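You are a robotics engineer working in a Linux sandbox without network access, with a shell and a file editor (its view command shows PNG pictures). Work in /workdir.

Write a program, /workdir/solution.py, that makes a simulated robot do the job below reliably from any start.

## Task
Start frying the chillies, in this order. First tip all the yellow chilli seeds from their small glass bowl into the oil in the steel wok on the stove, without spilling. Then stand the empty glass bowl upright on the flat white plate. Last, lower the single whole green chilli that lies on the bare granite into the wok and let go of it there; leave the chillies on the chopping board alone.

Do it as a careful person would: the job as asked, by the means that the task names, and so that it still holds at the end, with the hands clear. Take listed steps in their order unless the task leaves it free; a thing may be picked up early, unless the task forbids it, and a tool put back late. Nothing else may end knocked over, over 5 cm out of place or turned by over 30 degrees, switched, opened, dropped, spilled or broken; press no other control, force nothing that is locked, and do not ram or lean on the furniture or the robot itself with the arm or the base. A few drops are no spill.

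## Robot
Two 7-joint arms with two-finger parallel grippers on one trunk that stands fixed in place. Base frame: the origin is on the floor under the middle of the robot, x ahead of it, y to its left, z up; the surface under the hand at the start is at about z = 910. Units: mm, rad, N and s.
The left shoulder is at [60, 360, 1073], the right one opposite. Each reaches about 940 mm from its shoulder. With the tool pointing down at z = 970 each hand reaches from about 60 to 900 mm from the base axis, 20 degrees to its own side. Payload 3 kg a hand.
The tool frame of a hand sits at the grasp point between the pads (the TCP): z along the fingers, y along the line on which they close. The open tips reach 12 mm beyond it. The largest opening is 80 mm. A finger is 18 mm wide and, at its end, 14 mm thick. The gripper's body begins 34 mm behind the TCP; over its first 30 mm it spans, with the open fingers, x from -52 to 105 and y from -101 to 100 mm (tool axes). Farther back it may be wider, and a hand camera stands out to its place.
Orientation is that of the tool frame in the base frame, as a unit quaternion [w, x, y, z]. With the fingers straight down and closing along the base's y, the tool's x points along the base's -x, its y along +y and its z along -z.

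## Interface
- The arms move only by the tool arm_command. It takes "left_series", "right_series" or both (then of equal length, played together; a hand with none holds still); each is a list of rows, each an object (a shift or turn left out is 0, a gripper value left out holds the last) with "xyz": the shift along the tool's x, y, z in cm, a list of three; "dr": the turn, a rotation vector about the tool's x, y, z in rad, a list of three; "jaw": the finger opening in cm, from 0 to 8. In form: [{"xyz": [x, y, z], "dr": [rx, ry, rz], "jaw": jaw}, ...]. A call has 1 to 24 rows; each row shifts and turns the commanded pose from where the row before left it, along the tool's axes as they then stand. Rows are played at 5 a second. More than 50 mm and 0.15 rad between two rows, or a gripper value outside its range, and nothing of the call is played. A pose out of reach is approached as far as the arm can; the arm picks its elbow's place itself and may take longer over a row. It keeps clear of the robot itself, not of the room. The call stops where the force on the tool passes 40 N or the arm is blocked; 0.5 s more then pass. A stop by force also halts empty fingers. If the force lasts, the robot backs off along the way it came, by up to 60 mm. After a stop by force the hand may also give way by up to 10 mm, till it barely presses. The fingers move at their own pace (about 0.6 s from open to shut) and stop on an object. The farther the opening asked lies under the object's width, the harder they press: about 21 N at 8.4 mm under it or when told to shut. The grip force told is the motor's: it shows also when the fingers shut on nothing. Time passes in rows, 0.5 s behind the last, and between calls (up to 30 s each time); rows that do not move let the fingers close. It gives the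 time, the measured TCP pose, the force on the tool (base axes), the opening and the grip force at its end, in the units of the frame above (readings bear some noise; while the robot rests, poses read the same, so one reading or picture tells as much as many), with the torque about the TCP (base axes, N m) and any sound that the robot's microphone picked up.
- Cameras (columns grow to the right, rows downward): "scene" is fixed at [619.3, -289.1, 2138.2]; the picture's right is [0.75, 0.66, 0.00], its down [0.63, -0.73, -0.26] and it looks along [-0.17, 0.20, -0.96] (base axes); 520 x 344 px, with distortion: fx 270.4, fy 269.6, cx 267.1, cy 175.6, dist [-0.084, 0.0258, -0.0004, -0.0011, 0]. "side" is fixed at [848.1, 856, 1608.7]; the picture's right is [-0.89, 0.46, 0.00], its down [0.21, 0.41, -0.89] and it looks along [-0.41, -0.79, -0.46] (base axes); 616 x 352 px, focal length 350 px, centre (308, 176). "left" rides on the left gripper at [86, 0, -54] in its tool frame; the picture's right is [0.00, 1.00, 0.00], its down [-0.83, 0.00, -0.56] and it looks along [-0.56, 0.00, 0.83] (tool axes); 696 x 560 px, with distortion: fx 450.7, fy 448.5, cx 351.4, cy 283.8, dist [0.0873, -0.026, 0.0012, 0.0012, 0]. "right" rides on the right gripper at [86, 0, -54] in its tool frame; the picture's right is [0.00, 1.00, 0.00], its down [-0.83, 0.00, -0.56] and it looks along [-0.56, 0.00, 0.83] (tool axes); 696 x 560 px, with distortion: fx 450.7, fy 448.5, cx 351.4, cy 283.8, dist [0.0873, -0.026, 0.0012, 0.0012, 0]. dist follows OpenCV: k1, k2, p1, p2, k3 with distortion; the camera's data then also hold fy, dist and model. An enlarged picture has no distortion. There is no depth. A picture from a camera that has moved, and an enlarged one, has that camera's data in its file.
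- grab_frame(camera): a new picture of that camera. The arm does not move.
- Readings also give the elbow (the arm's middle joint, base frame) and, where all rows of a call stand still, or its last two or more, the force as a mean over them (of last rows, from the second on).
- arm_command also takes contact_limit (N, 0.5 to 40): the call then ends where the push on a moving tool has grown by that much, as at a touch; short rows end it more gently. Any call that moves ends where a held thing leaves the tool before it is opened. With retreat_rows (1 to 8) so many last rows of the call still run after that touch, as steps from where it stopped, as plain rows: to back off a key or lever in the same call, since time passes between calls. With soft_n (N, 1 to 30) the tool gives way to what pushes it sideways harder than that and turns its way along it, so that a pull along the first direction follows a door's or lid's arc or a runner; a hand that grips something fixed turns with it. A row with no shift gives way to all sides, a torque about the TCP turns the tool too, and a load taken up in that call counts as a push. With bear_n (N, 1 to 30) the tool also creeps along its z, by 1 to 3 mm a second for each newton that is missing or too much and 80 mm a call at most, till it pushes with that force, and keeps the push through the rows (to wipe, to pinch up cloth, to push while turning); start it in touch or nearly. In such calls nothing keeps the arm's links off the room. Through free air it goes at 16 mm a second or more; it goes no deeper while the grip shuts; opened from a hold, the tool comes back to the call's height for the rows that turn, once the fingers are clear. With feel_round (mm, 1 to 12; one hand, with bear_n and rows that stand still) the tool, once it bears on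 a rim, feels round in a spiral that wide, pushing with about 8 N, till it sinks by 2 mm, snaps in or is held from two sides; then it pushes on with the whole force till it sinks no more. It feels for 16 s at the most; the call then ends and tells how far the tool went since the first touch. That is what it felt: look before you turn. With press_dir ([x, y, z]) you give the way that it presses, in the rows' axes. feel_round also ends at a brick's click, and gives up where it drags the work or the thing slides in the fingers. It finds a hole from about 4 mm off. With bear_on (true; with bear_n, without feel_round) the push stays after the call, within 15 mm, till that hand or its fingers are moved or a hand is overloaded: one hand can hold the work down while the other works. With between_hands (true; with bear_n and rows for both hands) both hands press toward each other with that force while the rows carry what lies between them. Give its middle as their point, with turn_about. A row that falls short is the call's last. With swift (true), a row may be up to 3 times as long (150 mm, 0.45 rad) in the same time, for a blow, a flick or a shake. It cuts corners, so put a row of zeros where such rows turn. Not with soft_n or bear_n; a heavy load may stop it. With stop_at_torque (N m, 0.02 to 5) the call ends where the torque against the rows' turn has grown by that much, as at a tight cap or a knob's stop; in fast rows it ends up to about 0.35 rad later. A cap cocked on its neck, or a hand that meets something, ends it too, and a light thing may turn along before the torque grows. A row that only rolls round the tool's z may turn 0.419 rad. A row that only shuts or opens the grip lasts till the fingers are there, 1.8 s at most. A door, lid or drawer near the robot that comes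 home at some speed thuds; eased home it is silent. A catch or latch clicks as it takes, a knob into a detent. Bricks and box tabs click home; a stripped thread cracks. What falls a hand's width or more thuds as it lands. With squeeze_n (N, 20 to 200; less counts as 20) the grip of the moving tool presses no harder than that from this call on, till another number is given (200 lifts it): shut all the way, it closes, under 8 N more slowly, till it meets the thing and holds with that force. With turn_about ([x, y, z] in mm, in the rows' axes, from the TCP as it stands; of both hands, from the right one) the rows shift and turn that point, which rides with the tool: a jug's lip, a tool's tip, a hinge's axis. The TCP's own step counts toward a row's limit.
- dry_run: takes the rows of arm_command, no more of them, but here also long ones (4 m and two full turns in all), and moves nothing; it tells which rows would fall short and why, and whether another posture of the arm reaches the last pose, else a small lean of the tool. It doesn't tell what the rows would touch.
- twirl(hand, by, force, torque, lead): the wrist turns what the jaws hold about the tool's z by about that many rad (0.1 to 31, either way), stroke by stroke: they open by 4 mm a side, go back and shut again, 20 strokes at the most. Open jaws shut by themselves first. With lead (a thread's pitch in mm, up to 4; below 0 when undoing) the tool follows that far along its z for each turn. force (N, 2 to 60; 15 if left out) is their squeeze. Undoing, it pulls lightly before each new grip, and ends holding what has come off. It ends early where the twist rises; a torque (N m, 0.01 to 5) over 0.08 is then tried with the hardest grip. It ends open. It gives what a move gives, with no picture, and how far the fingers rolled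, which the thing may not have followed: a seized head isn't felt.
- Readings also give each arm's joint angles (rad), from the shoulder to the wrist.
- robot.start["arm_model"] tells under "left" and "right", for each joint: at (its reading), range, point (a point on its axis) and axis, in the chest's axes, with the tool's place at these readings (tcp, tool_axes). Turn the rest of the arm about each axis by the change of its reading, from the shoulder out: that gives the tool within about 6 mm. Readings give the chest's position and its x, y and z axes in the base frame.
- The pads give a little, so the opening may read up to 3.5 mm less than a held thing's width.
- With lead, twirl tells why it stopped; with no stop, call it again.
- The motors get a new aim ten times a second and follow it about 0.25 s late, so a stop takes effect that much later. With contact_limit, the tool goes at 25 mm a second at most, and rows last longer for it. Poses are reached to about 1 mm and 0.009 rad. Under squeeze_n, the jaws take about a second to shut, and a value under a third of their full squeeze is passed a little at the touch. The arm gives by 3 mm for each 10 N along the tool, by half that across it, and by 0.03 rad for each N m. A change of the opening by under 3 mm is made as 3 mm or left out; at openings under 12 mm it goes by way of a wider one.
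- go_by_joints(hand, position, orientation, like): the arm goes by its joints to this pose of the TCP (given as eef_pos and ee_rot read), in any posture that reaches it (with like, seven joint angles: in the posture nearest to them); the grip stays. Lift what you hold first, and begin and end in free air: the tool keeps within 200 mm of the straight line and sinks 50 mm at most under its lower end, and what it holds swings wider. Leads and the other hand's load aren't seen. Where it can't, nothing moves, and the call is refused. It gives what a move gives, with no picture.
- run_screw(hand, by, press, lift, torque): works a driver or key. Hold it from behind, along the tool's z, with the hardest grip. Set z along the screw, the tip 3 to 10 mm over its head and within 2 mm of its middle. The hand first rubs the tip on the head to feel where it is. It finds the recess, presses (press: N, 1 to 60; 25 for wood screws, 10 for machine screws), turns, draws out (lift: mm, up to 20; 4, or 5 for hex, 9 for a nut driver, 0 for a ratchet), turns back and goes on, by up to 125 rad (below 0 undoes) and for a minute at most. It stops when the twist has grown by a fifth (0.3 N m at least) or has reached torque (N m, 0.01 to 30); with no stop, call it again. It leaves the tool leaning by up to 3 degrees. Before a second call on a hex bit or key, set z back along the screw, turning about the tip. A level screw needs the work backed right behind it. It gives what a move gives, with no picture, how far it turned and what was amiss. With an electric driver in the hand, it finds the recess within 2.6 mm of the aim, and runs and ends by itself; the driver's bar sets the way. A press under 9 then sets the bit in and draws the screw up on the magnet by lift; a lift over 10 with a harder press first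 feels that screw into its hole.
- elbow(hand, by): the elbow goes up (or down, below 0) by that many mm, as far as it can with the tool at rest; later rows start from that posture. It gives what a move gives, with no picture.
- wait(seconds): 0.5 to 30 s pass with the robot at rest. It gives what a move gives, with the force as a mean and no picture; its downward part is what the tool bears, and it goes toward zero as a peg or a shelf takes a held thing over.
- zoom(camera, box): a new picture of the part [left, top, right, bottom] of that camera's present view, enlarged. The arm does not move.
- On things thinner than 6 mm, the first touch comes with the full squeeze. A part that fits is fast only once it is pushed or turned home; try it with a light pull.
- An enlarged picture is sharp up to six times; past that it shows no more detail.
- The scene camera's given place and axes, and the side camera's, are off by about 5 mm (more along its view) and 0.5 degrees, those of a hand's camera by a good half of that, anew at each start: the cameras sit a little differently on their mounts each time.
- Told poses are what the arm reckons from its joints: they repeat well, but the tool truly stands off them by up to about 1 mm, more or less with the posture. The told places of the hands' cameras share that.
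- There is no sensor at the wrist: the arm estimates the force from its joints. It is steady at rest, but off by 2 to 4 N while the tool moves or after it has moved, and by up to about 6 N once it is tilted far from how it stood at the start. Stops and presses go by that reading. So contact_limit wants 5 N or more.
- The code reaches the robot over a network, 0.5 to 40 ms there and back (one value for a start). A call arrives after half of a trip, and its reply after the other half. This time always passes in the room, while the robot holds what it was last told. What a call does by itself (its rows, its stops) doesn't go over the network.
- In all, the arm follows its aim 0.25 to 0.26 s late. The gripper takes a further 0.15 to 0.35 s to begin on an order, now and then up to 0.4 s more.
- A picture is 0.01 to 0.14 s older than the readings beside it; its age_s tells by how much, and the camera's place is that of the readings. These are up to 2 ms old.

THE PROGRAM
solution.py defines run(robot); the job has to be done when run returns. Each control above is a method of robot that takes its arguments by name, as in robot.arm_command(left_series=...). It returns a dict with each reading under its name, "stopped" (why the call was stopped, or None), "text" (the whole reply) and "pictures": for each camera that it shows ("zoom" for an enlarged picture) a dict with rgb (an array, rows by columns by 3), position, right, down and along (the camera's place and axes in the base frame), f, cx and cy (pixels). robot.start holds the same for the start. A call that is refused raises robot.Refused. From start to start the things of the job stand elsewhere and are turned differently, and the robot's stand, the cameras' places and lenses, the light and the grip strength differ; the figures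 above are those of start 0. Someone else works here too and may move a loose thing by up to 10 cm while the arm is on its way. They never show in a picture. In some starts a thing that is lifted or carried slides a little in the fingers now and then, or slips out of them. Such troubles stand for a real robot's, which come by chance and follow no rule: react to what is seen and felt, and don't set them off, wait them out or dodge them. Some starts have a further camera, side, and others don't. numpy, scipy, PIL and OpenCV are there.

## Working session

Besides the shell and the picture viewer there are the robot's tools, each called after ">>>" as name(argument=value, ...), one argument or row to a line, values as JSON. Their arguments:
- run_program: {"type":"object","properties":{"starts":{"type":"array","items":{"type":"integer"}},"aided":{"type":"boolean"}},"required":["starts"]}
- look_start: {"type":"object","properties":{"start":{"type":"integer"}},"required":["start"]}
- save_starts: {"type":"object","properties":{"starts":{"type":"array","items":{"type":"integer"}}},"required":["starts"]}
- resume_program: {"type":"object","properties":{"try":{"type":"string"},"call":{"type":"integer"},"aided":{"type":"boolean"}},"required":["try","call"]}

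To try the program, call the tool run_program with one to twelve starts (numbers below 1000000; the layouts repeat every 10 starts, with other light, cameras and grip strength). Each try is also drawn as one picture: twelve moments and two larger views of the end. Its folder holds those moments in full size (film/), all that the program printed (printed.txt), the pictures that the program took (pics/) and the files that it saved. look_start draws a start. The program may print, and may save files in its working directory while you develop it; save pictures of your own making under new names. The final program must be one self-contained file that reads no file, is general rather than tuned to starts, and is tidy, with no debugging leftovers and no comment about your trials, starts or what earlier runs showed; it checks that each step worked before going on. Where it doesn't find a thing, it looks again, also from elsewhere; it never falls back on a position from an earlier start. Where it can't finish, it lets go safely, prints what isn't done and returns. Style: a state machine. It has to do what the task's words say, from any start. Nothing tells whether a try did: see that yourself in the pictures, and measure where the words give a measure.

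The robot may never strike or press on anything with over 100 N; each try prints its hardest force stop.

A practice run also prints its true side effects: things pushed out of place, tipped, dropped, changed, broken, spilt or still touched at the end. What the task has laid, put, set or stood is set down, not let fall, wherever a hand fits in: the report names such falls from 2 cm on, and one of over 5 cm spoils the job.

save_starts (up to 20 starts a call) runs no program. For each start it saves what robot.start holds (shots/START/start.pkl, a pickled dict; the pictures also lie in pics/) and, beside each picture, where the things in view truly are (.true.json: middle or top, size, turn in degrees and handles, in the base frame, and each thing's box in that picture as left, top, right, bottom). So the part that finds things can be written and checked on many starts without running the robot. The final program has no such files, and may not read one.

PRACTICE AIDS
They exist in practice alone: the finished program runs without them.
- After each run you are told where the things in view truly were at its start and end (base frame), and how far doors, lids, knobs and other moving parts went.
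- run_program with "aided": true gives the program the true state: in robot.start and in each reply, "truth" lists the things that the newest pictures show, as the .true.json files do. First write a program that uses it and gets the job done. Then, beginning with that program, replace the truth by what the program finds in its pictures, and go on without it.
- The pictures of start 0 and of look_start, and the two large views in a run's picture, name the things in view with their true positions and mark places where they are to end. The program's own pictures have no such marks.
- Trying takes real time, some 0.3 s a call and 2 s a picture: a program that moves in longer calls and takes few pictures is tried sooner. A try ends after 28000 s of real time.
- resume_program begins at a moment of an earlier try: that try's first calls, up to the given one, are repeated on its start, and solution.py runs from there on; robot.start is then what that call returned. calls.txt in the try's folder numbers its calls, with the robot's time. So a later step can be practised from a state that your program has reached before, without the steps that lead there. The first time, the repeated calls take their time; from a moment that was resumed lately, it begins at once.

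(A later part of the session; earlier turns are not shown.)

```bash
cd /workdir && ls && wc -l src/*.py && cat build.sh devwrap.py && cat src/a_head.py src/b_see.py
```

```text
build.sh
devlib.py
devwrap.py
e1.py
e2.py
e3.py
e4.py
kin.py
lib.py
mont.py
p1.py
p2.py
p3.py
p4.py
pics
runs
shots
solution.py
src
start0
t1.py
tab.py
tdet.py
tmap.py
tplan.py
v
vis.py
  116 src/a_head.py
  243 src/b_see.py
  167 src/c_map.py
  166 src/d_arm.py
  149 src/e_plan.py
  130 src/f_move.py
  361 src/g_job.py
 1332 total
#!/bin/bash
cd /workdir; cat src/[a-g]_*.py > solution.py
[ "$1" = dev ] && cat devwrap.py >> solution.py
python3 -m pyflakes solution.py 2>/dev/null; python3 -c "import solution" && wc -l solution.py


# ======== development wrapper ========
import pickle, time
_run = run
class _Spy:
    def __init__(s, robot):
        s.r=robot; s.start=robot.start; s.Refused=robot.Refused; s.n=0; s.log=open('log.txt','w'); s.last=robot.start
    def __getattr__(s, name):
        f=getattr(s.r,name)
        def call(**kw):
            import inspect
            where='/'.join(f'{x.function}' for x in inspect.stack()[1:7][::-1] if x.function not in ('run','send','play','<module>'))
            r=f(**kw); s.n+=1
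            T=[(t['name'][:12],t['centre'],t.get('yaw'),t.get('tilt')) for t in r.get('truth',[]) if t['name'] in('chilli seed bowl','chilli','serving plate','steel kadai','steel skimmer')] if name in('grab_frame','zoom') else ''
            h='right' if 'right_series' in kw else 'left'
            o={k:(len(v) if k.endswith('series') else v) for k,v in kw.items()}
            if name in('grab_frame','zoom'):
                cam=kw['camera']; pic=dict(r['pictures'][cam if name=='grab_frame' else 'zoom']); pic['truth']=r.get('truth'); pic['where']=where
                pic['read']={k:v for k,v in s.last.items() if k not in('pictures','text','arm_model','truth')}
                pickle.dump(pic,open(f'{s.n:03d}_{cam}.pkl','wb'))
                s.log.write(f"{s.n} {where} PIC {cam} {T}\n")
            else:
                s.last=r
                s.log.write(f"{s.n} t={r.get('t')} {where} {o} p={r.get(h+'_eef_pos')} F={r.get(h+'_contact_force')} w={r.get(h+'_gripper_width')}/{r.get(h+'_gripper_force')} q={np.round(r.get(h+'_joint angles',[]),2).tolist()} {('STOP '+r['stopped']) if r.get('stopped') else ''} {' '.join(l for l in r.get('text','').splitlines() if 'sound' in l or 'hear' in l or 'short' in l)}\n")
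            s.log.flush()
            return r
        return call
def run(robot):
    spy=_Spy(robot)
    try: _run(spy)
    except Exception:
        import traceback; print(traceback.format_exc()[-700:]); spy.log.write(traceback.format_exc())
"""Start frying the chillies: seeds into the wok, bowl onto the plate, green chilli into the wok.

The left arm does the work; the right one stands aside and watches the wok. Things are found in
pictures, their surroundings are mapped by stereo, and each move is checked for reach and
clearance before it is made. Lengths are in mm and angles in degrees, unless said otherwise.
"""
import collections
import enum
import itertools
from dataclasses import dataclass

import cv2
import numpy as np
from scipy import ndimage
from scipy.optimize import least_squares
from scipy.spatial.transform import Rotation

UP = np.array([0.0, 0.0, 1.0])
NOMINAL_LEVEL = 910.0            # the counter's height, until it has been measured
WORK_MIDDLE, WORK_HALF = np.array([550.0, 50.0]), 660.0    # the square in which things are sought

# Shapes. Heights count from the counter.
BOWL_RIM, BOWL_EDGES = 36.5, (36.5, 32.3)       # the bead's height; its outer and inner radius
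PLATE_RIM, PLATE_FLOOR, PLATE_RADIUS = 19.0, 5.5, 99.0
CHILLI_LENGTH, CHILLI_RADIUS = 123.0, 9.0
WOK_RIM, WOK_EDGES = 204.0, (149.0, 142.0)
WOK_PROFILE = ([0, 55, 80, 95, 111, 122, 132, 140, 150], [113, 113, 119, 129, 147, 165, 185, 206, 206])
WOK_GRIP_BAR = (183.0, 215.0)                   # how far out and how high the bars of its two grips lie
WOK_GRIP_BOX = ((140, -56, 185), (197, 56, 223))    # the space that a grip takes: out, across, up
SKIMMER_FOOT, SKIMMER_TIP = (15.0, 134.0), (250.0, 278.0)   # its handle's ends: out from the middle, up
SKIMMER_DISC = (-23.0, 49.0, 123.0)             # middle along the handle, radius, height

# Moves.
CARRY, CARRY_REACH = 330.0, 540.0   # things are carried at this height, this near to the shoulder
HOVER = 45.0                        # the last look is taken this far over a grip
LEAST_ROOM, AMPLE_ROOM = 4.0, 25.0  # round the hand, at the counter
POUR_ROOM, RELEASE_ROOM = 16.0, 7.0  # round the hand, at the wok
SAFE_TILT, POUR_TILT = 25.0, 117.0  # the bowl's tilt until it is over the wok, and at the end
BOWL_DEPTH = 5.0                    # the TCP's depth under the bowl's bead
TOUCH, BUMP, SQUEEZE = 6.0, 10.0, 25.0  # N
OPEN_JAW, CHILLI_JAW, RELEASE_JAW = 80.0, 50.0, 34.0
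BOWL_WIDTHS, CHILLI_WIDTHS = (64.0, 76.0), (4.0, 24.0)  # the openings that a good grip reads
EASY_POSTURE = (0.0, 0.0, 0.0, 1.8, 0.0, 1.35, 0.0)     # rad
HIGHEST_RELEASE = 45.0              # of the chilli's middle over the wok's bottom
PARK = np.array([300.0, -480.0, 1400.0])    # where the right hand waits
MOST_VISITS, MOST_RECOVERIES = 5, 12   # to any one state, and in all

# Viewpoints.
WOK_EYES = ((-170, 0, 340), (-120, -120, 380))  # of the right camera, from the wok
WATCH_POST = np.array([-230.0, -290.0, 360.0])  # of the right camera, from the wok
NEAREST_EYE, NEAREST_EYE_X = 280.0, 200.0   # from the shoulder, and ahead of the trunk
SEARCH_PLACES = ((500, 200), (750, 100), (450, 480), (400, -50), (700, 400))
SURVEY_HEIGHT = 420.0
SURVEY = ((180, 220, -10), (110, 190, -50), (50, 140, -100), (0, 0, -130), (-50, 140, -160), (-110, 190, -130))


# ---------------------------------------------------------------- geometry

def unit(v):
    return v / np.linalg.norm(v, axis=-1, keepdims=True)


def heading(angle):
    """The level unit vector at this angle from the base's x axis."""
    a = np.radians(angle)
    return np.stack([np.cos(a), np.sin(a), np.zeros_like(a)], -1)


def bearing(v):
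    return float(np.degrees(np.arctan2(v[1], v[0])))


def wrap(angle, period=360.0):
    return (angle + period / 2) % period - period / 2


def turn(axis, angle):
    return Rotation.from_rotvec(unit(np.asarray(axis, float)) * np.radians(angle)).as_matrix()


def angle_between(a, b):
    return float(np.degrees(Rotation.from_matrix(a.T @ b).magnitude()))


def at_height(p, z):
    return np.array([p[0], p[1], z], float)


def apart(a, b):
    """The level distance between two points."""
    return float(np.hypot(a[0] - b[0], a[1] - b[1]))


def agreed(places):
    """The place on which at least three sightings agree, or None."""
    places = [place for place in places if place is not None]
    groups = [[other for other in places if apart(place, other) < 5] for place in places]
    best = max(groups, key=len, default=[])
    return np.median(best, axis=0) if len(best) >= 3 else None


def cylinder(top, radius, margin):
    """A test for points that lie under a level disc, or up to margin over it."""
    return lambda points: (np.linalg.norm(points[..., :2] - top[:2], axis=-1) < radius) \
        & (points[..., 2] < top[2] + margin)


def tool_axes(yaw, lean=0.0):
    """Fingers down, camera looking toward yaw; with lean > 0 the hand leans to the camera's side."""
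    return turn(UP, yaw) @ turn([0, 1, 0], -lean) @ np.diag([-1.0, 1.0, -1.0])


def yaw_of(axes):
    return bearing(axes[:, 1]) - 90


# ---------------------------------------------------------------- pictures

class View:
    """A picture with its camera; mount is the camera's error (shift, and turn in rad, in its own axes)."""

    def __init__(self, picture, on_hand=True, mount=np.zeros(6)):
        self.picture, self.rgb = picture, np.ascontiguousarray(picture["rgb"])
        self.on_hand = on_hand
        axes = Rotation.from_matrix(np.c_[picture["right"], picture["down"], picture["along"]]).as_matrix()
        self.eye = np.asarray(picture["position"], float) + axes @ mount[:3]
        self.axes = axes @ Rotation.from_rotvec(mount[3:]).as_matrix()
        self.lens = np.array([[picture["f"], 0, picture["cx"]],
                              [0, picture.get("fy", picture["f"]), picture["cy"]], [0, 0, 1]], float)
        self.dist = np.array(picture.get("dist", np.zeros(5)), float)

    def project(self, points):
        local = (np.asarray(points, float) - self.eye) @ self.axes
        depth = np.maximum(local[..., 2], 1e-3)
        x, y = np.clip(local[..., 0] / depth, -2, 2), np.clip(local[..., 1] / depth, -2, 2)
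        k1, k2, p1, p2, k3 = self.dist
        r2 = np.minimum(x * x + y * y, 2.0)
        gain = 1 + r2 * (k1 + r2 * (k2 + r2 * k3))
        u = x * gain + 2 * p1 * x * y + p2 * (r2 + 2 * x * x)
        v = y * gain + p1 * (r2 + 2 * y * y) + 2 * p2 * x * y
        return np.stack([u * self.lens[0, 0] + self.lens[0, 2], v * self.lens[1, 1] + self.lens[1, 2]], -1)

    def cast(self, pixels, z):
        """Where the rays of these pixels meet the level plane at z."""
        flat = cv2.undistortPoints(np.asarray(pixels, float).reshape(-1, 1, 2), self.lens, self.dist)[:, 0]
        rays = np.c_[flat, np.ones(len(flat))] @ self.axes.T
        return self.eye + rays * ((z - self.eye[2]) / rays[:, 2])[:, None]

    def sample(self, points):
        """Colours at a grid of points, and which of them are in the picture and not behind a finger."""
        u, v = np.moveaxis(self.project(points).astype(np.float32), -1, 0)
        rows, columns = self.rgb.shape[:2]
        seen = (u > 1) & (u < columns - 2) & (v > 1) & (v < rows - 2)
        if self.on_hand:
            f, cx, cy = self.lens[0, 0], self.lens[0, 2], self.lens[1, 2]
            seen &= (v < cy + 0.25 * f) | (np.abs(u - cx) < 0.32 * f)
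        colours = cv2.remap(self.rgb, u, v, cv2.INTER_LINEAR, borderMode=cv2.BORDER_REPLICATE)
        return colours.astype(np.float32), seen

    def flatten(self, middle, z, half, cell):
        """The picture laid out on the level plane at z (columns along x, rows along y)."""
        steps = np.arange(-half, half + cell / 2, cell)
        x, y = np.meshgrid(middle[0] + steps, middle[1] + steps)
        points = np.stack([x, y, np.full_like(x, z)], -1)
        return (*self.sample(points), points)

    def pixel_size(self, point):
        return np.linalg.norm(point - self.eye) / self.lens[0, 0]


def blur(image, sigma):
    return cv2.GaussianBlur(image, (0, 0), sigma)


def shade(colours):
    """Brightness on a scale on which the exposure makes little difference."""
    return np.log(colours.mean(-1) + 12)


def grow(mask, cells):
    size = 2 * int(round(cells)) + 1
    return cv2.dilate(mask.astype(np.uint8), cv2.getStructuringElement(cv2.MORPH_ELLIPSE, (size, size))) > 0


def yellow(colours):
    r, g, b = np.moveaxis(colours + 6, -1, 0)
    return (b < 0.62 * g) & (r < 1.36 * g) & (r > 0.93 * g) & (g > 70)


def green(colours):
    r, g, b = np.moveaxis(colours + 6, -1, 0)
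    return (g > 1.1 * r) & (g > 1.22 * b) & (g > 32)


def ring_scores(view, middle, z, edges, reach, cell, sign=False):
    """For each place within reach of middle, how much of these circles shows as an edge there (up to 1).

    With sign, only edges that are brighter on their inside count.
    """
    pad = int(max(edges) / cell) + 3
    colours, seen, points = view.flatten(middle, z, reach + pad * cell, cell)
    smooth = blur(shade(colours), max(0.8, 0.6 * view.pixel_size(at_height(middle, z)) / cell))
    gx, gy = cv2.Sobel(smooth, -1, 1, 0) / 8, cv2.Sobel(smooth, -1, 0, 1) / 8
    weight = seen / np.sqrt(gx * gx + gy * gy + 0.025 ** 2)
    gx, gy = gx * weight, gy * weight
    x, y = np.meshgrid(*[np.arange(-pad, pad + 1.0)] * 2)
    ring = sum(np.exp(-2 * (np.hypot(x, y) - r / cell) ** 2) for r in edges)
    ring, angle = ring / ring.sum(), np.arctan2(y, x)
    if sign:
        parts = [(gx, -np.cos(angle)), (gy, -np.sin(angle))]
    else:
        parts = [(gx * gx - gy * gy, np.cos(2 * angle)), (2 * gx * gy, np.sin(2 * angle))]
    scores = sum(cv2.filter2D(image.astype(np.float32), -1, (ring * wave).astype(np.float32))
                 for image, wave in parts)
    return scores[pad:-pad, pad:-pad], points[pad:-pad, pad:-pad]


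def best_ring(view, middle, z, edges, reach, cell, sign=False):
    """The middle and the score of the best such circle."""
    scores, points = ring_scores(view, middle, z, edges, reach, cell, sign)
    best = np.unravel_index(scores.argmax(), scores.shape)
    return points[best], float(scores[best])


def around(view, middle, radii):
    """The colours that can be seen on circles round a point."""
    points = middle + np.asarray(radii, float)[:, None, None] * heading(np.arange(0.0, 360.0, 5.0))
    colours, seen = view.sample(points)
    return colours[seen]


def find_wok(view, level, near=None):
    """The middle of the wok's rim, or None."""
    middle, reach = (WORK_MIDDLE, WORK_HALF) if near is None else (near, 130.0)
    z = level + WOK_RIM
    middle, score = best_ring(view, middle, z, WOK_EDGES[:1], reach, 4.0, sign=True)
    inside = around(view, middle, [60, 90, 120])
    if score < 0.4 or len(inside) < 100 or np.median(np.ptp(inside, axis=1) / (inside.max(1) + 12)) > 0.3:
        return None
    return best_ring(view, middle, z, WOK_EDGES[:1], 6.0, 1.0, sign=True)[0]


def bar_contrast(view, line, across):
    """For each degree round the wok, how much brighter a line of points is than what lies on both its sides."""
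    (bar, a), (left, b), (right, c) = (view.sample(line + side * across) for side in (0, -1, 1))
    step = np.clip(shade(bar) - np.maximum(shade(left), shade(right)), -0.6, 0.6)
    return ndimage.gaussian_filter1d((step * (a & b & c)).mean(1), 2.0, mode="wrap")


def find_handles(view, wok, level):
    """The directions from the wok's middle to the skimmer's handle and to one of the two grips, or None."""
    foot, angles = at_height(wok, level), np.arange(360.0)
    out, across = heading(angles)[:, None], heading(angles + 90)[:, None]
    steps = np.arange(165.0, 240.0, 5.0)[:, None]
    skimmer = bar_contrast(view, foot + steps * out + np.interp(steps, *zip(SKIMMER_FOOT, SKIMMER_TIP)) * UP, 22 * across)
    steps = np.arange(-36.0, 37.0, 4.0)[:, None]
    grips = bar_contrast(view, foot + (WOK_GRIP_BAR[0] - steps ** 2 / 400) * out + steps * across + WOK_GRIP_BAR[1] * UP,
                         18 * out)
    grips = (grips + np.roll(grips, 180)) / 2
    if min(skimmer.max(), grips.max()) < 0.12:
        return None
    return angles[skimmer.argmax()], angles[grips.argmax()]


def find_plate(view, level, near=None):
    """The middle of the flat white plate, or None. Near a known place, a part of the plate will do."""
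    middle, reach, least = (WORK_MIDDLE, WORK_HALF, 0.45) if near is None else (near, 130.0, 0.22)
    z = level + PLATE_RIM
    scores, points = ring_scores(view, middle, z, [PLATE_RADIUS], reach, 4.0, sign=True)
    peaks = (scores == ndimage.maximum_filter(scores, 21)) & (scores > least)
    for middle in points[peaks][np.argsort(-scores[peaks])]:
        face, outside = around(view, middle, [50, 65, 80, 90]), around(view, middle, [112, 120])
        if len(face) < 260 * least or len(outside) < 110 * least:
            continue
        if np.percentile(face.min(1), 15) > max(90, 1.15 * np.median(outside.min(1))) \
                and np.percentile(face.min(1), 15) > 0.7 * np.percentile(face.min(1), 85):
            return best_ring(view, middle, z, [PLATE_RADIUS], 6.0, 1.0, sign=True)[0]
    return None


def find_seeds(view, level, near=None):
    """The middles of the yellow patches that could be the heap of seeds, likeliest first."""
    middle, half = (WORK_MIDDLE, WORK_HALF) if near is None else (near, 160.0)
    colours, seen, points = view.flatten(middle, level + 14, half, 2.0)
    share = blur((yellow(colours) & seen).astype(np.float32), 3.0)
    labels, count = ndimage.label(share > 0.35)
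    found = []
    for label in range(1, count + 1):
        patch = points[labels == label]
        area, spread = 4.0 * len(patch), np.ptp(patch[:, :2], axis=0)
        if area > 500 and spread.max() < 85:
            found.append((abs(np.log(area / 2000)) + np.log(spread.max() / spread.min()), patch.mean(0)))
    return [middle for _, middle in sorted(found, key=lambda item: item[0])]


def find_bowl(view, floor, near, reach):
    """The middle of the rim of the bowl that stands upright on floor, or None."""
    z = floor + BOWL_RIM
    middle, _ = best_ring(view, near, z, BOWL_EDGES, reach, 1.2)
    middle, score = best_ring(view, middle, z, BOWL_EDGES, 3.0, 0.4)
    return middle if score > 0.3 else None


def seeds_in_hand(view):
    """How many pixels of the part of a hand's picture that shows the held bowl are yellow."""
    rows, columns = view.rgb.shape[:2]
    return int(yellow(view.rgb[rows // 2:, columns // 5:-columns // 5].astype(np.float32)).sum())


def area_in_wok(view, wok, colour):
    """How much of the wok's bottom, in square mm, has this colour."""
    colours, seen, points = view.flatten(wok.foot, wok.foot[2] + SKIMMER_DISC[2], 100.0, 1.0)
    return int((colour(blur(colours, 0.8)) & seen & (np.linalg.norm((points - wok.foot)[..., :2], axis=-1) < 100)).sum())


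@dataclass
class Chilli:
    middle: np.ndarray      # where it is to be gripped
    direction: float        # from the thick end toward the tip
    ends: tuple             # how far it reaches from there along that direction, back and forth

    def covers(self, points):
        """Which points lie in the chilli or close round it."""
        along, across, up = np.moveaxis((points - self.middle) @ turn(UP, self.direction), -1, 0)
        return (along > self.ends[0] - 15) & (along < self.ends[1] + 15) & (np.abs(across) < 28) & (up < 28)

    def shows_in(self, view):
        line = self.middle + np.linspace(-25, 25, 26)[:, None] * heading(self.direction)
        colours, seen = view.sample(line + np.array([-4.0, 0.0, 4.0])[:, None, None] * heading(self.direction + 90))
        return (green(colours) & seen).mean() > 0.5


def find_chilli(view, floor, near=None, on_granite=True):
    """The whole green chilli that lies by itself, or None."""
    middle, half = (WORK_MIDDLE, WORK_HALF) if near is None else (near, 200.0)
    colours, seen, points = view.flatten(middle, floor + CHILLI_RADIUS, half, 1.5)
    mask = green(blur(colours, 0.8)) & seen
    labels, count = ndimage.label(~grow(~grow(mask, 2), 2))
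    found = []
    for label in np.flatnonzero(np.bincount(labels.ravel())[1:] > 200) + 1:
        patch = labels == label
        body = points[patch]
        middle = body.mean(0)
        axis = np.linalg.svd(body - middle, full_matrices=False)[2][0]
        along = (body - middle) @ axis
        length = np.ptp(along)
        width = 1.5 ** 2 * len(body) / length
        if not (0.65 < length / CHILLI_LENGTH < 1.25 and 6 < width < 26 and seen[grow(patch, 3)].all()):
            continue
        ground = colours[grow(patch, 22) & ~grow(patch, 6) & seen]
        if on_granite and (green(ground).mean() > 0.1 or np.percentile(ground.min(1), 25) > 150):
            continue
        if np.mean(along ** 3) < 0:
            axis, along = -axis, -along
        core = body[np.abs(along) < 20]
        found.append((abs(length - CHILLI_LENGTH), Chilli(core.mean(0), bearing(axis), (along.min(), along.max()))))
    return min(found, key=lambda item: item[0])[1] if found else None
```

```bash
cd /workdir && cat src/c_map.py src/d_arm.py
```

```text
# ---------------------------------------------------------------- stereo

def fine_detail(view, middle, level, half):
    """The texture of the picture laid out on the counter at 1 mm a cell, and where it is seen."""
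    colours, seen, points = view.flatten(middle, level, half, 1.0)
    image = shade(colours)
    return blur(image, 1.0) - blur(image, 5.0), seen, points


def match_granite(views, middle, level):
    """For each two views, the pixels that show the same specks of the counter."""
    half, patch, search = 240, 15, 20
    span = patch + search
    flats = [fine_detail(view, middle, level, half) for view in views]
    usable = [ndimage.minimum_filter(seen, 2 * span + 1) for _, seen, _ in flats]
    places = list(itertools.product(range(span + 5, 2 * half - span, 32), repeat=2))
    matches = []
    for i, j in itertools.combinations(range(len(views)), 2):
        here, there = [], []
        for y, x in places:
            if not (usable[i][y, x] and usable[j][y, x]):
                continue
            scores = cv2.matchTemplate(flats[j][0][y - span:y + span + 1, x - span:x + span + 1],
                                       flats[i][0][y - patch:y + patch + 1, x - patch:x + patch + 1],
                                       cv2.TM_CCOEFF_NORMED)
            _, best, _, (u, v) = cv2.minMaxLoc(scores)
            rival = cv2.circle(scores.copy(), (u, v), 5, 0, -1).max()
            if best < 0.5 or rival > 0.7 * best or min(u, v) == 0 or max(u, v) == 2 * search:
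                continue
            du, dv = ((a - b) / min(2 * (a + b - 2 * best), -1e-6) for a, b in
                      ((scores[v, u - 1], scores[v, u + 1]), (scores[v - 1, u], scores[v + 1, u])))
            here.append(flats[i][2][y, x])
            there.append(here[-1] + [u + du - search, v + dv - search, 0])
        if here:
            matches.append((i, j, views[i].project(here), views[j].project(there)))
    return matches


def calibrate(pictures, middle, level):
    """Fit the camera's mount, the counter's height and a little slack in each pose to the granite's specks.

    Gives the corrected views, the mount and the height, or None if too little granite shows.
    """
    matches = match_granite([View(picture) for picture in pictures], middle, level)
    if sum(len(a) for _, _, a, _ in matches) < 60:
        return None
    mount_spread, pose_spread = np.repeat([3.0, 0.005], 3), np.repeat([0.6, 0.001], 3)

    def unpack(x):
        mount, slack = x[1:7] * mount_spread, x[7:].reshape(-1, 6) * pose_spread
        return [View(p, mount=mount + s) for p, s in zip(pictures, slack)], mount, level + 5 * x[0]

    def misfit(x, scale):
        views, _, z = unpack(x)
        errors = np.concatenate([(views[j].project(views[i].cast(a, z)) - b).ravel() for i, j, a, b in matches])
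        return np.r_[scale * np.sign(errors) * np.sqrt(np.log1p((errors / scale) ** 2)), x]

    x = np.zeros(7 + 6 * len(pictures))
    for scale in (8.0, 2.0, 0.7):
        x = least_squares(misfit, x, args=(scale,), max_nfev=15).x
    return unpack(x)


def first_surfaces(views, middle, level, half, cell):
    """Plane sweep: for each view, how high each of its rays first meets something (inf where unsure).

    A ray is indexed by the cell in which it would reach the counter.
    """
    flats = [[np.ascontiguousarray(image[::cell, ::cell], np.float32)
              for image in fine_detail(view, middle, level, half)[:2]] for view in views]
    eyes = [(view.eye[:2] - middle[:2] + half) / cell for view in views]
    heights = np.arange(-3.0, 240.0, 3.0)
    results = []
    for i, (image, seen) in enumerate(flats):
        power = cv2.blur(image * image, (7, 7)) + 1e-4
        scores = []
        for height in heights:
            shrink = [1 - height / (view.eye[2] - level) for view in views]
            likeness = []
            for j in set(range(len(views))) - {i}:
                shift = eyes[j] + (eyes[i] * (1 - shrink[i]) - eyes[j]) / shrink[j]
                warp = np.c_[np.eye(2) * shrink[i] / shrink[j], shift]
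                other, both = (cv2.warpAffine(a, warp, a.shape, flags=cv2.INTER_LINEAR | cv2.WARP_INVERSE_MAP)
                               for a in flats[j])
                norm = np.sqrt(power * (cv2.blur(other * other, (7, 7)) + 1e-4))
                likeness.append(cv2.blur(image * other, (7, 7)) / norm * (both > 0.99))
            scores.append(cv2.blur(np.sort(likeness, axis=0)[-3:].mean(0), (3, 3)))
        scores = np.array(scores)
        top, best = heights[scores.argmax(0)], scores.max(0)
        rival = np.where(heights[:, None, None] > top + 12, scores, 0).max(0)
        results.append(np.where((seen > 0) & (best > 0.55) & (best - rival > 0.1), top, np.inf))
    return results


class Clutter:
    """What stands on the counter round a place, as a field of distances."""

    HALF, CELL, HEIGHT = 300.0, 5.0, 250.0

    def __init__(self, views, middle, level, ignore):
        """ignore(points) marks the space of the thing that is to be handled."""
        half, cell = 380, 2
        self.corner = np.array([middle[0] - self.HALF, middle[1] - self.HALF, level + 8])
        shape = np.array([2 * self.HALF, 2 * self.HALF, self.HEIGHT]) // self.CELL + 1
        voxels = self.corner + self.CELL * np.moveaxis(np.indices(shape.astype(int)), 0, -1)
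        height = voxels[..., 2] - level
        hits, passes = np.zeros(height.shape, int), np.zeros(height.shape, int)
        for view, top in zip(views, first_surfaces(views, middle, level, half, cell)):
            eye, rise = view.eye[:2], view.eye[2] - level
            feet = eye + (voxels[..., :2] - eye) / (1 - height / rise)[..., None]
            columns, rows = np.moveaxis(np.rint((feet - middle[:2] + half) / cell).astype(int) + 1, -1, 0)
            met = np.pad(top, 1, constant_values=np.inf)[rows.clip(0, len(top) + 1), columns.clip(0, len(top) + 1)]
            hits += (np.abs(height - met) < 5) & (met > 7)
            passes += height > met + 7
        own = ignore(voxels)
        surface = (hits >= 2) & (hits > passes) & ~own
        labels, _ = ndimage.label(surface, np.ones((3, 3, 3)))
        surface &= np.bincount(labels.ravel())[labels] >= 12
        # Space that no ray crossed counts as solid if it lies under or beside a surface.
        roof = ndimage.maximum_filter((surface * height).max(2), 11)
        roof[roof > 110] = np.inf
        self.solid = (surface | ((passes < 2) & (height <= roof[..., None]))) & ~own
        self.solid[0, 0, 0] = True
        self.field = ndimage.distance_transform_edt(~self.solid) * self.CELL

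    def distance(self, points):
        cells = np.moveaxis((points - self.corner) / self.CELL, -1, 0)
        beyond = np.maximum(points[..., 2] - self.corner[2] - self.HEIGHT, 0)
        return np.hypot(ndimage.map_coordinates(self.field, cells, order=1, mode="nearest"), beyond) \
            + 1e3 * (np.abs(points[..., :2] - self.corner[:2] - self.HALF).max(-1) > self.HALF)


class Wok:
    """The wok with its grips and the skimmer that lies in it."""

    def __init__(self, middle, level, skimmer, grips):
        self.foot, self.skimmer, self.grips = at_height(middle, level), skimmer, grips
        out, up = np.indices((500, 500))
        body = (out <= WOK_PROFILE[0][-1]) & (up <= np.interp(out, *WOK_PROFILE))
        self.field = ndimage.distance_transform_edt(~body) - ndimage.distance_transform_edt(body)

    def point(self, out, angle, up):
        return self.foot + out * heading(angle) + up * UP

    def covers(self, points):
        """Which points lie in the wok or close round it, over the stove."""
        local = points - self.foot
        return (np.hypot(local[..., 0], local[..., 1]) < 235) & (local[..., 2] > 100)

    def distance(self, points):
        """How far these points are from the nearest steel."""
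        local = points - self.foot
        cells = np.stack([np.hypot(local[..., 0], local[..., 1]), local[..., 2]])
        pan = ndimage.map_coordinates(self.field, cells, order=1, mode="nearest")
        folded = np.abs(local @ turn(UP, self.grips))
        grips = np.linalg.norm(folded - np.clip(folded, *WOK_GRIP_BOX), axis=-1)
        foot, tip = (self.point(out, self.skimmer, up) for out, up in (SKIMMER_FOOT, SKIMMER_TIP))
        share = np.clip((points - foot) @ (tip - foot) / np.sum((tip - foot) ** 2), 0, 1)
        handle = np.linalg.norm(points - foot - share[..., None] * (tip - foot), axis=-1) - 12
        out, radius, up = SKIMMER_DISC
        local = points - self.point(out, self.skimmer, up)
        over = local[..., 2] - 0.17 * local @ heading(self.skimmer)
        beside = np.hypot(local[..., 0], local[..., 1]) - radius
        disc = np.hypot(np.maximum(beside, 0), np.maximum(over, 0))
        return np.min([pan, grips, handle, disc], axis=0)


# ---------------------------------------------------------------- the arm's shape and reach

def hand_balls(jaw):
    """Balls (x, y, z, radius in the tool frame) that cover the hand, its camera and the wrist."""
    balls = [(0, y, z, 21) for y in range(-80, 81, 20) for z in (-55, -88)]
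    balls += [(x, y, -40, 7) for x in (-14, 14) for y in (-95, -75, -55, -30, 0, 30, 55, 75, 95)]
    balls += [(x, y, z, 7) for x in (-14, 14) for y in (-95, 95) for z in (-58, -76, -100)]
    balls += [(-44, y, z, 10) for y in (-9, 9) for z in (-52, -72)]
    balls += [(95, 0, -65, 21), (55, 0, -85, 9), (0, 64, -130, 26), (0, -92, -112, 12), (0, -65, -120, 10)]
    balls += [(0, 0, z, 46) for z in (-130, -160, -190, -220, -250)]
    for side in (-1, 1):
        balls += [(0, side * (jaw / 2 + 7), 3, 9), (0, side * (jaw / 2 + 17), -22, 11)]
    return np.array(balls, float)


def bowl_balls(grip):
    """Balls that cover the held bowl."""
    ring = heading(np.arange(0.0, 360.0, 30.0))
    centres = grip.middle + np.vstack([32 * ring - 3 * UP, 20 * ring - 31 * UP]) @ grip.axes.T
    return np.c_[centres, np.full(len(centres), 6.0)]


def chilli_balls(grip, chilli):
    """Balls that cover the held chilli."""
    centres = grip.middle + np.linspace(*chilli.ends, 9)[:, None] * grip.axes[:, 0]
    return np.c_[centres, CHILLI_RADIUS * np.array([0.4, 1, 1, 1, 1, 1, 0.9, 0.7, 0.4])]


def clearance(poses, balls, *fields):
    """For each pose, how far these balls of the tool frame stay from the nearest thing in the fields."""
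    places, axes = (np.array(part) for part in zip(*poses))
    centres = places[:, None] + balls[:, :3] @ axes.transpose(0, 2, 1)
    return np.min([(field(centres) - balls[:, 3]).min(1) for field in fields], axis=0)


def sweep(start, goal, step=30.0, long_way=False):
    """Poses from start (left out) to goal: a straight line, a turn about the vertical and a swing."""
    (p0, r0), (p1, r1) = start, goal
    _, _, z, w = Rotation.from_matrix(r1 @ r0.T).as_quat()
    twist = wrap(np.degrees(2 * np.arctan2(z, w)))
    swing = Rotation.from_matrix(turn(UP, -twist) @ r1 @ r0.T).as_rotvec()
    if long_way:
        twist -= np.copysign(360, twist)
    amount = np.radians(abs(twist)) + np.linalg.norm(swing)
    count = int(max(np.linalg.norm(p1 - p0) / step, amount / min(0.14, step / 250))) + 1
    return [(p0 + s * (p1 - p0), turn(UP, s * twist) @ Rotation.from_rotvec(s * swing).as_matrix() @ r0)
            for s in np.arange(1, count + 1) / count]


def through(poses, step=30.0):
    """The sweeps from the first of these poses through all the others."""
    return [pose for a, b in zip(poses, poses[1:]) for pose in sweep(a, b, step)]


class Chain:
    """The kinematics of one arm, from the robot's own model of its joints."""

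    def __init__(self, start, hand):
        model = start["arm_model"][hand]
        chest, frame = np.array(start["chest position"], float), np.array(start["chest axes"], float)
        self.zero = np.array(model["at"])
        self.low, self.high = np.array(model["range"]).T
        self.points = np.array(model["point"]) @ frame + chest
        self.axes = unit(np.array(model["axis"]) @ frame)
        self.tcp = np.array(model["tcp"]) @ frame + chest
        self.tool = Rotation.from_matrix((np.array(model["tool_axes"]) @ frame).T).as_matrix()
        self.shoulder = self.points[0]
        self.soft_low, self.soft_high = self.low + 0.12, self.high - 0.12
        self.soft_low[3], self.soft_high[3] = 0.62, self.high[3] - 0.06    # the elbow: neither straight nor folded
        hand = (self.tcp - self.points[5]) @ self.tool
        self.hand_length, self.wrist_offset = hand[2], np.hypot(hand[0], hand[1])
        stretched = self.forward(np.r_[self.zero[:3], self.soft_low[3], self.zero[4:]])[2][5]
        self.stretch = np.linalg.norm(stretched - self.shoulder)

    def forward(self, joints):
        """The TCP's place and axes, and each joint's point and axis."""
        turns = Rotation.from_rotvec(self.axes * (joints - self.zero)[:, None]).as_matrix()
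        turned, shift = np.eye(3), np.zeros(3)
        points, axes = np.empty((7, 3)), np.empty((7, 3))
        for i in range(7):
            points[i], axes[i] = turned @ self.points[i] + shift, turned @ self.axes[i]
            turned = turned @ turns[i]
            shift = points[i] - turned @ self.points[i]
        return turned @ self.tcp + shift, turned @ self.tool, points, axes

    def jacobian(self, joints):
        """The TCP's pose, and how the joints shift it (in m) and turn it (weighted)."""
        place, tool, points, axes = self.forward(joints)
        return place, tool, np.vstack([np.cross(axes, place - points).T / 1000, 0.3 * axes.T])

    def solve(self, joints, pose):
        """The nearest posture that reaches a nearby pose, or None."""
        for _ in range(10):
            place, tool, jacobian = self.jacobian(joints)
            error = np.r_[(pose[0] - place) / 1000, 0.3 * Rotation.from_matrix(pose[1] @ tool.T).as_rotvec()]
            if np.abs(error).max() < 6e-4:
                return joints
            step = jacobian.T @ np.linalg.solve(jacobian @ jacobian.T + 1e-5 * np.eye(6), error)
            joints = joints + step * min(1, 0.3 / np.abs(step).max())
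        return None

    def postures(self, pose):
        """Postures for a pose, with the elbow up or swung to either side, each with a cost for its strain."""
        joints = np.array(EASY_POSTURE)
        place, _, _, axes = self.forward(joints)
        joints[0] += axes[0, 2] * np.radians(wrap(bearing(pose[0] - self.shoulder) - bearing(place - self.shoulder)))
        _, tool, _, axes = self.forward(joints)
        joints[6] += np.sign(axes[6, 2]) * np.radians(wrap(yaw_of(pose[1]) - yaw_of(tool)))
        for step in sweep(self.forward(joints)[:2], pose, 60.0):
            joints = self.solve(joints, step)
            if joints is None:
                return
        middle = (self.low + self.high) / 2
        for side, swings in ((1, (0, 1, 2, 3)), (-1, (1, 2, 3))):
            swung, drift = joints, side * np.linalg.svd(self.jacobian(joints)[2])[2][-1]
            for swing in swings:
                free = np.linalg.svd(self.jacobian(swung)[2])[2][-1]
                drift = free * np.sign(free @ drift)
                swung = self.solve(swung + 0.45 * drift * (swing > 0), pose)
                if swung is None:
                    break
                posture = middle + wrap(swung - middle, 2 * np.pi)
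                if np.all(posture > self.soft_low) and np.all(posture < self.soft_high):
                    margins = np.minimum(posture - self.low, self.high - posture)
                    yield 1.5 * swing + 40 * np.maximum(0.35 - margins, 0).sum(), posture

    def forearm_room(self, joints, *fields):
        """How far the forearm, and the wrist with the housing on its side, stay from the things in the fields."""
        _, _, points, axes = self.forward(joints)
        elbow, wrist = points[3], points[4]
        centres = wrist + np.outer([0, 0, 0.3, 0.6], elbow - wrist) - np.outer([0, 80, 30, 30], axes[5])
        return min([(field(centres) - [60, 52, 75, 75]).min() for field in fields], default=np.inf)

    def follow(self, joints, poses, *fields):
        """The posture after following the poses, or None if a joint nears its end or the forearm a thing."""
        low, high = np.minimum(self.soft_low, joints - 0.02), np.maximum(self.soft_high, joints + 0.02)
        for pose in poses:
            solved = self.solve(joints, pose)
            if solved is None or np.any(solved < low) or np.any(solved > high) \
                    or np.abs(solved - joints).max() > 0.5 or self.forearm_room(solved, *fields) < LEAST_ROOM:
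                return None
            joints = solved
        return joints

    def routes(self, joints, start, goal, *fields):
        """The sweeps to the goal, either way round, that the arm can follow, each with the posture after it."""
        for long_way in (False, True):
            poses = sweep(start, goal, 40.0, long_way)
            after = self.follow(joints, poses, *fields)
            if after is not None:
                yield poses, after

    def out_of_reach(self, pose):
        """A quick test that rules out poses for which the arm is plainly too short."""
        place, axes = pose
        flange = place - self.hand_length * axes[:, 2]
        ray = flange - self.shoulder
        along = ray @ axes[:, 2]
        return np.hypot(along, np.sqrt(ray @ ray - along ** 2) - self.wrist_offset) > self.stretch

    def within(self, place, reach):
        """The place, drawn toward the shoulder's axis until it is no farther from it than reach."""
        away = at_height(place - self.shoulder, 0)
        return place - away * max(0.0, 1 - reach / np.linalg.norm(away))
```

```bash
cd /workdir && cat src/e_plan.py src/f_move.py
```

```text
# ---------------------------------------------------------------- plans

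@dataclass
class Grip:
    """How a thing lies in the hand: its middle, and the axes it had on the counter, in the tool frame."""
    middle: np.ndarray
    axes: np.ndarray

    @staticmethod
    def at(pose, middle, yaw):
        place, axes = pose
        return Grip(axes.T @ (middle - place), axes.T @ turn(UP, yaw))

    def pose(self, middle, axes):
        """The tool's pose that puts the thing there."""
        tool = axes @ self.axes.T
        return middle - tool @ self.middle, tool


@dataclass
class Way:
    """A way down: its corners from the top, and the posture in which the arm is to begin it."""
    corners: list
    posture: np.ndarray
    merit: float


def chilli_grip_height(lean):
    """The TCP's height at which the fingertips just clear the counter."""
    return 2.5 + 12 * np.cos(np.radians(lean)) + 9 * abs(np.sin(np.radians(lean)))


def best_ways(chain, candidates, fields, accept):
    """The best few of these (merit, room, corners) that the arm can follow, each in its best posture."""
    ways = []
    for merit, room, corners in sorted(candidates, key=lambda item: -item[0]):
        to_beat = ways[2].merit if len(ways) > 2 else -np.inf
        if merit < to_beat:
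            break
        if any(map(chain.out_of_reach, corners)):
            continue
        rated = [(merit - strain - max(0, room - chain.forearm_room(posture, *fields)), posture)
                 for strain, posture in chain.postures(corners[-1])]
        for total, posture in sorted(rated, key=lambda item: -item[0]):
            top = chain.follow(posture, through(corners[-1:] + corners[::-1]), *fields) if total > to_beat else None
            if top is not None and accept(Way(corners, top, total)):
                ways = sorted([*ways, Way(corners, top, total)], key=lambda way: -way.merit)
                break
    return ways


def plan_approach(chain, options, balls, fields, level, accept=lambda way: True):
    """Clear ways down to one of these (cost, pose) at the counter; the last stretch is vertical."""
    drifts = [np.zeros(3), *(out * heading(angle) for out in (50.0, 100.0) for angle in np.arange(0.0, 360.0, 45.0))]
    candidates = []
    for (cost, (place, axes)), room in zip(options, clearance([pose for _, pose in options], balls, *fields)):
        if room < LEAST_ROOM or chain.out_of_reach((place, axes)):
            continue
        hover, rated = place + HOVER * UP, []
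        for drift in drifts:
            aside = hover + drift + 80 * UP
            corners = [chain.within(at_height(aside, level + CARRY), CARRY_REACH), aside, hover, place]
            line = np.concatenate([np.linspace(a, b, n) for a, b, n in zip(corners, corners[1:], (14, 8, 4))])
            room = min(clearance([(point, axes) for point in line], balls, *fields).min(), AMPLE_ROOM)
            if room > LEAST_ROOM and not chain.out_of_reach((aside, axes)):
                farther = max(apart(aside, chain.shoulder) - 700, 0)
                merit = room - cost - 0.02 * np.linalg.norm(drift) - 0.05 * farther
                rated.append((merit, room, [(corner, axes) for corner in corners]))
        candidates += sorted(rated, key=lambda item: -item[0])[:2]
    return best_ways(chain, candidates, fields, accept)


def lowest_heights(poses, low, high, fits):
    """For each pose, the least rise between low and high at which fits(raised poses) holds."""
    places, axes = (np.array(part) for part in zip(*poses))
    low, high = np.full(len(poses), low), np.full(len(poses), high)
    for _ in range(7):
        height = (low + high) / 2
        free = fits(list(zip(places + height[:, None] * UP, axes)))
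        low, high = np.where(free, low, height), np.where(free, height, high)
    return high


def plan_pour(chain, joints, start, grip, wok):
    """The route to the wok, and the poses that tip the bowl about its lip, low over the open oil; or None."""
    balls = np.vstack([hand_balls(2 * BOWL_EDGES[0]), bowl_balls(grip)])
    home = bearing(chain.shoulder - wok.foot)
    from_skimmer = wrap(home - wok.skimmer)
    target = wok.point(50, wok.skimmer + np.copysign(np.clip(abs(from_skimmer) - 25, 55, 100), from_skimmer), 0)

    def tipped(lip, direction, tilt):
        axes = turn(UP, direction) @ turn([0, 1, 0], tilt)
        return grip.pose(lip - BOWL_EDGES[0] * axes[:, 0], axes)

    options = []
    for direction in home + np.arange(-30.0, 61.0, 10.0):
        tilts = np.arange(45.0, POUR_TILT + 1, 2.0)
        poses = [tipped(target - 12 * heading(direction), direction, tilt) for tilt in tilts]
        heights = lowest_heights(poses, WOK_RIM + 15, WOK_RIM + 150,
                                 lambda raised: clearance(raised, balls, wok.distance) > POUR_ROOM)
        pour = [(place + height * UP, axes) for (place, axes), height in zip(poses, np.maximum.accumulate(heights))]
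        cost = heights[tilts > 80].mean() + 0.3 * abs(direction - home - 20)
        options += [(cost + 2 * late, direction, pour[late:]) for late in (0, 5, 10)]
    for _, direction, pour in sorted(options, key=lambda item: item[0]):
        gate = tipped(chain.within(wok.point(200, home, CARRY), CARRY_REACH), direction, 0)
        edge = tipped(wok.point(130, home, WOK_RIM + 75), direction, SAFE_TILT)
        entry = through([gate, edge, pour[0]], 15.0)
        if any(map(chain.out_of_reach, entry)) or clearance(entry + pour, balls, wok.distance).min() < POUR_ROOM - 3:
            continue
        for route, there in chain.routes(joints, start, gate, wok.distance):
            if chain.follow(there, entry + pour[2::3] + pour[-1:], wok.distance) is not None:
                return route, [gate] + entry + pour[1:]
    return None


def plan_release(chain, grip, chilli, wok):
    """Clear ways into the wok that bring the held chilli as low as the hand fits."""
    hand, body = hand_balls(RELEASE_JAW), chilli_balls(grip, chilli)
    bottom, disc = WOK_PROFILE[1][0], wok.point(SKIMMER_DISC[0], wok.skimmer, 0)

    def fits(poses):
        return (clearance(poses, hand, wok.distance) > RELEASE_ROOM) & (clearance(poses, body, wok.distance) > 1)

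    candidates, dice = [], np.random.default_rng(0)
    for yaw in np.arange(0.0, 360.0, 15.0):
        best = np.zeros(4)      # the chilli's shift from the wok's middle, its pitch and its roll
        for spread in (1.0, 0.5, 0.25, 0.12):
            tries = np.vstack([best, best + spread * dice.normal(0, [30, 30, 14, 7], (120, 4))])
            middles = wok.foot + tries[:, :2] @ np.eye(2, 3)
            lies = turn(UP, yaw) @ Rotation.from_euler("YX", tries[:, 2:], degrees=True).as_matrix()
            poses = [grip.pose(middle, lie) for middle, lie in zip(middles, lies)]
            heights = lowest_heights(poses, bottom, WOK_RIM + 40, fits)
            poses = [(place + height * UP, axes) for (place, axes), height in zip(poses, heights)]
            cost = heights + np.abs(tries[:, 2:]) @ [0.15, 0.2] \
                + 0.15 * np.maximum(SKIMMER_DISC[1] - np.linalg.norm(middles - disc, axis=1), 0) \
                + 1e3 * np.array([chain.out_of_reach(pose) for pose in poses])
            i = cost.argmin()
            best = tries[i]
        place, axes = poses[i]
        for inward in (0.0, 0.2, 0.4) if heights[i] < bottom + HIGHEST_RELEASE else ():
            clear = place + 90 * (UP + inward * unit(at_height(chain.shoulder - place, 0)))
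            gate = chain.within(at_height(clear, wok.foot[2] + CARRY), CARRY_REACH)
            corners = [(corner, axes) for corner in (gate, clear, place)]
            down = through(corners, 15.0)
            if clearance(down, hand, wok.distance).min() > RELEASE_ROOM - 1 and clearance(down, body, wok.distance).min() > 0:
                candidates.append((-cost[i] - 3 * inward, AMPLE_ROOM, corners))
    return best_ways(chain, candidates, [wok.distance], lambda way: True)


# ---------------------------------------------------------------- moving

class Trouble(Exception):
    """A step has not worked."""


def rows_between(poses):
    """The rows of arm_command that lead from the first of these poses through the others."""
    return [{"xyz": (axes.T @ (goal - place) / 10).tolist(),
             "dr": Rotation.from_matrix(axes.T @ goal_axes).as_rotvec().tolist()}
            for (place, axes), (goal, goal_axes) in zip(poses, poses[1:])]


class Arm:
    """One arm with its gripper and its camera."""

    def __init__(self, robot, hand):
        self.robot, self.hand = robot, hand
        self.chain, self.reading = Chain(robot.start, hand), robot.start
        camera, (place, axes) = View(robot.start["pictures"][hand]), self.pose
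        self.camera = Grip(axes.T @ (camera.eye - place), axes.T @ camera.axes)
        self.mount = np.zeros(6)    # the camera's error, once it has been measured
        self.way_in = []            # the poses by which the hand has come down among things

    @property
    def pose(self):
        rotation = Rotation.from_quat(np.roll(self.reading[f"{self.hand}_ee_rot"], -1))
        return np.array(self.reading[f"{self.hand}_eef_pos"], float), rotation.as_matrix()

    @property
    def joints(self):
        return np.array(self.reading[f"{self.hand}_joint angles"], float)

    @property
    def pressing(self):
        return self.reading[f"{self.hand}_gripper_force"] > 4

    def holds(self, widths):
        return self.pressing and widths[0] < self.reading[f"{self.hand}_gripper_width"] < widths[1]

    def send(self, rows, **options):
        self.reading = self.robot.arm_command(**{f"{self.hand}_series": rows}, **options)
        return self.reading["stopped"]

    def set_jaw(self, opening):
        self.send([{"jaw": opening / 10}], squeeze_n=SQUEEZE)

    def wait(self, seconds):
        self.reading = self.robot.wait(seconds=seconds)

    def play(self, poses, **options):
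        """Pass through these poses, a row for each, as far as the arm gets. Gives why it was stopped, or None."""
        for first in range(0, len(poses), 22):
            joining = sweep(self.pose, poses[first], 45.0)
            if len(joining) > 3:
                break
            stopped = self.send(rows_between([self.pose, *joining, *poses[first + 1:first + 22]]), **options)
            if stopped:
                return stopped
        return None

    def confirm(self, goal, stopped):
        place, axes = self.pose
        if stopped or np.linalg.norm(goal[0] - place) > 8 or angle_between(axes, goal[1]) > 5:
            raise Trouble(stopped or "the arm fell short")

    def move(self, poses, **options):
        """Pass through these poses, and make sure of the last."""
        self.confirm(poses[-1], self.play(poses, **options))

    def go(self, *corners, step=30.0, **options):
        self.move(through([self.pose, *corners], step), **options)

    def go_by_joints(self, pose, posture):
        self.reading = self.robot.go_by_joints(
            hand=self.hand, position=pose[0].tolist(), like=posture.tolist(),
            orientation=np.roll(Rotation.from_matrix(pose[1]).as_quat(), 1).tolist())
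        self.confirm(pose, self.reading["stopped"])

    def go_over(self, ways):
        """Go to the top of the first of these ways that the robot itself finds within reach; gives its corners."""
        for way in ways:
            place, axes = self.pose
            rise = self.chain.within(at_height(place, way.corners[0][0][2] + 70), CARRY_REACH)
            if place[2] < rise[2]:
                stopped = self.play(sweep(self.pose, (rise, axes), 40.0))
                if stopped:
                    raise Trouble(stopped)
            try:
                self.go_by_joints(way.corners[0], way.posture)
            except self.robot.Refused:
                continue
            reply = self.robot.dry_run(**{f"{self.hand}_series": rows_between([self.pose, *way.corners[1:]])})
            if not any("fall short" in key for key in reply):
                self.way_in = through(way.corners[:1] + way.corners, 15.0)
                return way.corners
        raise Trouble("there is no clear way down")

    def back_out(self):
        """Return the way the hand came."""
        if self.way_in:
            place, axes = self.pose
            nearest = np.argmin([np.linalg.norm(p - place) + 3 * angle_between(r, axes) for p, r in self.way_in])
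            self.move(self.way_in[max(nearest - 1, 0)::-1])
            self.way_in = []

    def look(self):
        return View(self.robot.grab_frame(camera=self.hand)["pictures"][self.hand], mount=self.mount)

    def look_from(self, eye, target, yaw, *fields):
        """A picture of the target from the eye, or from as near to it as the arm gets; None if it can't."""
        away = at_height(eye - self.chain.shoulder, 0)
        for back, twist in itertools.product((0, 40, 80, 140, 200, 280), (0, -25, 25, -60, 60)):
            there = eye - away + unit(away) * max(np.linalg.norm(away) - back, NEAREST_EYE)
            there[0] = max(there[0], NEAREST_EYE_X)
            along = unit(target - there)
            down = unit(np.cross(along, heading(yaw + twist + 90)))
            pose = self.camera.pose(there, np.c_[np.cross(down, along), down, along])
            if self.chain.out_of_reach(pose):
                continue
            for route, _ in self.chain.routes(self.joints, self.pose, pose, *fields):
                if fields and clearance(route, hand_balls(OPEN_JAW), *fields).min() < AMPLE_ROOM:
                    continue
                stopped = self.play(route)
                if stopped:
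                    raise Trouble(stopped)
                return self.look()
        return None
```

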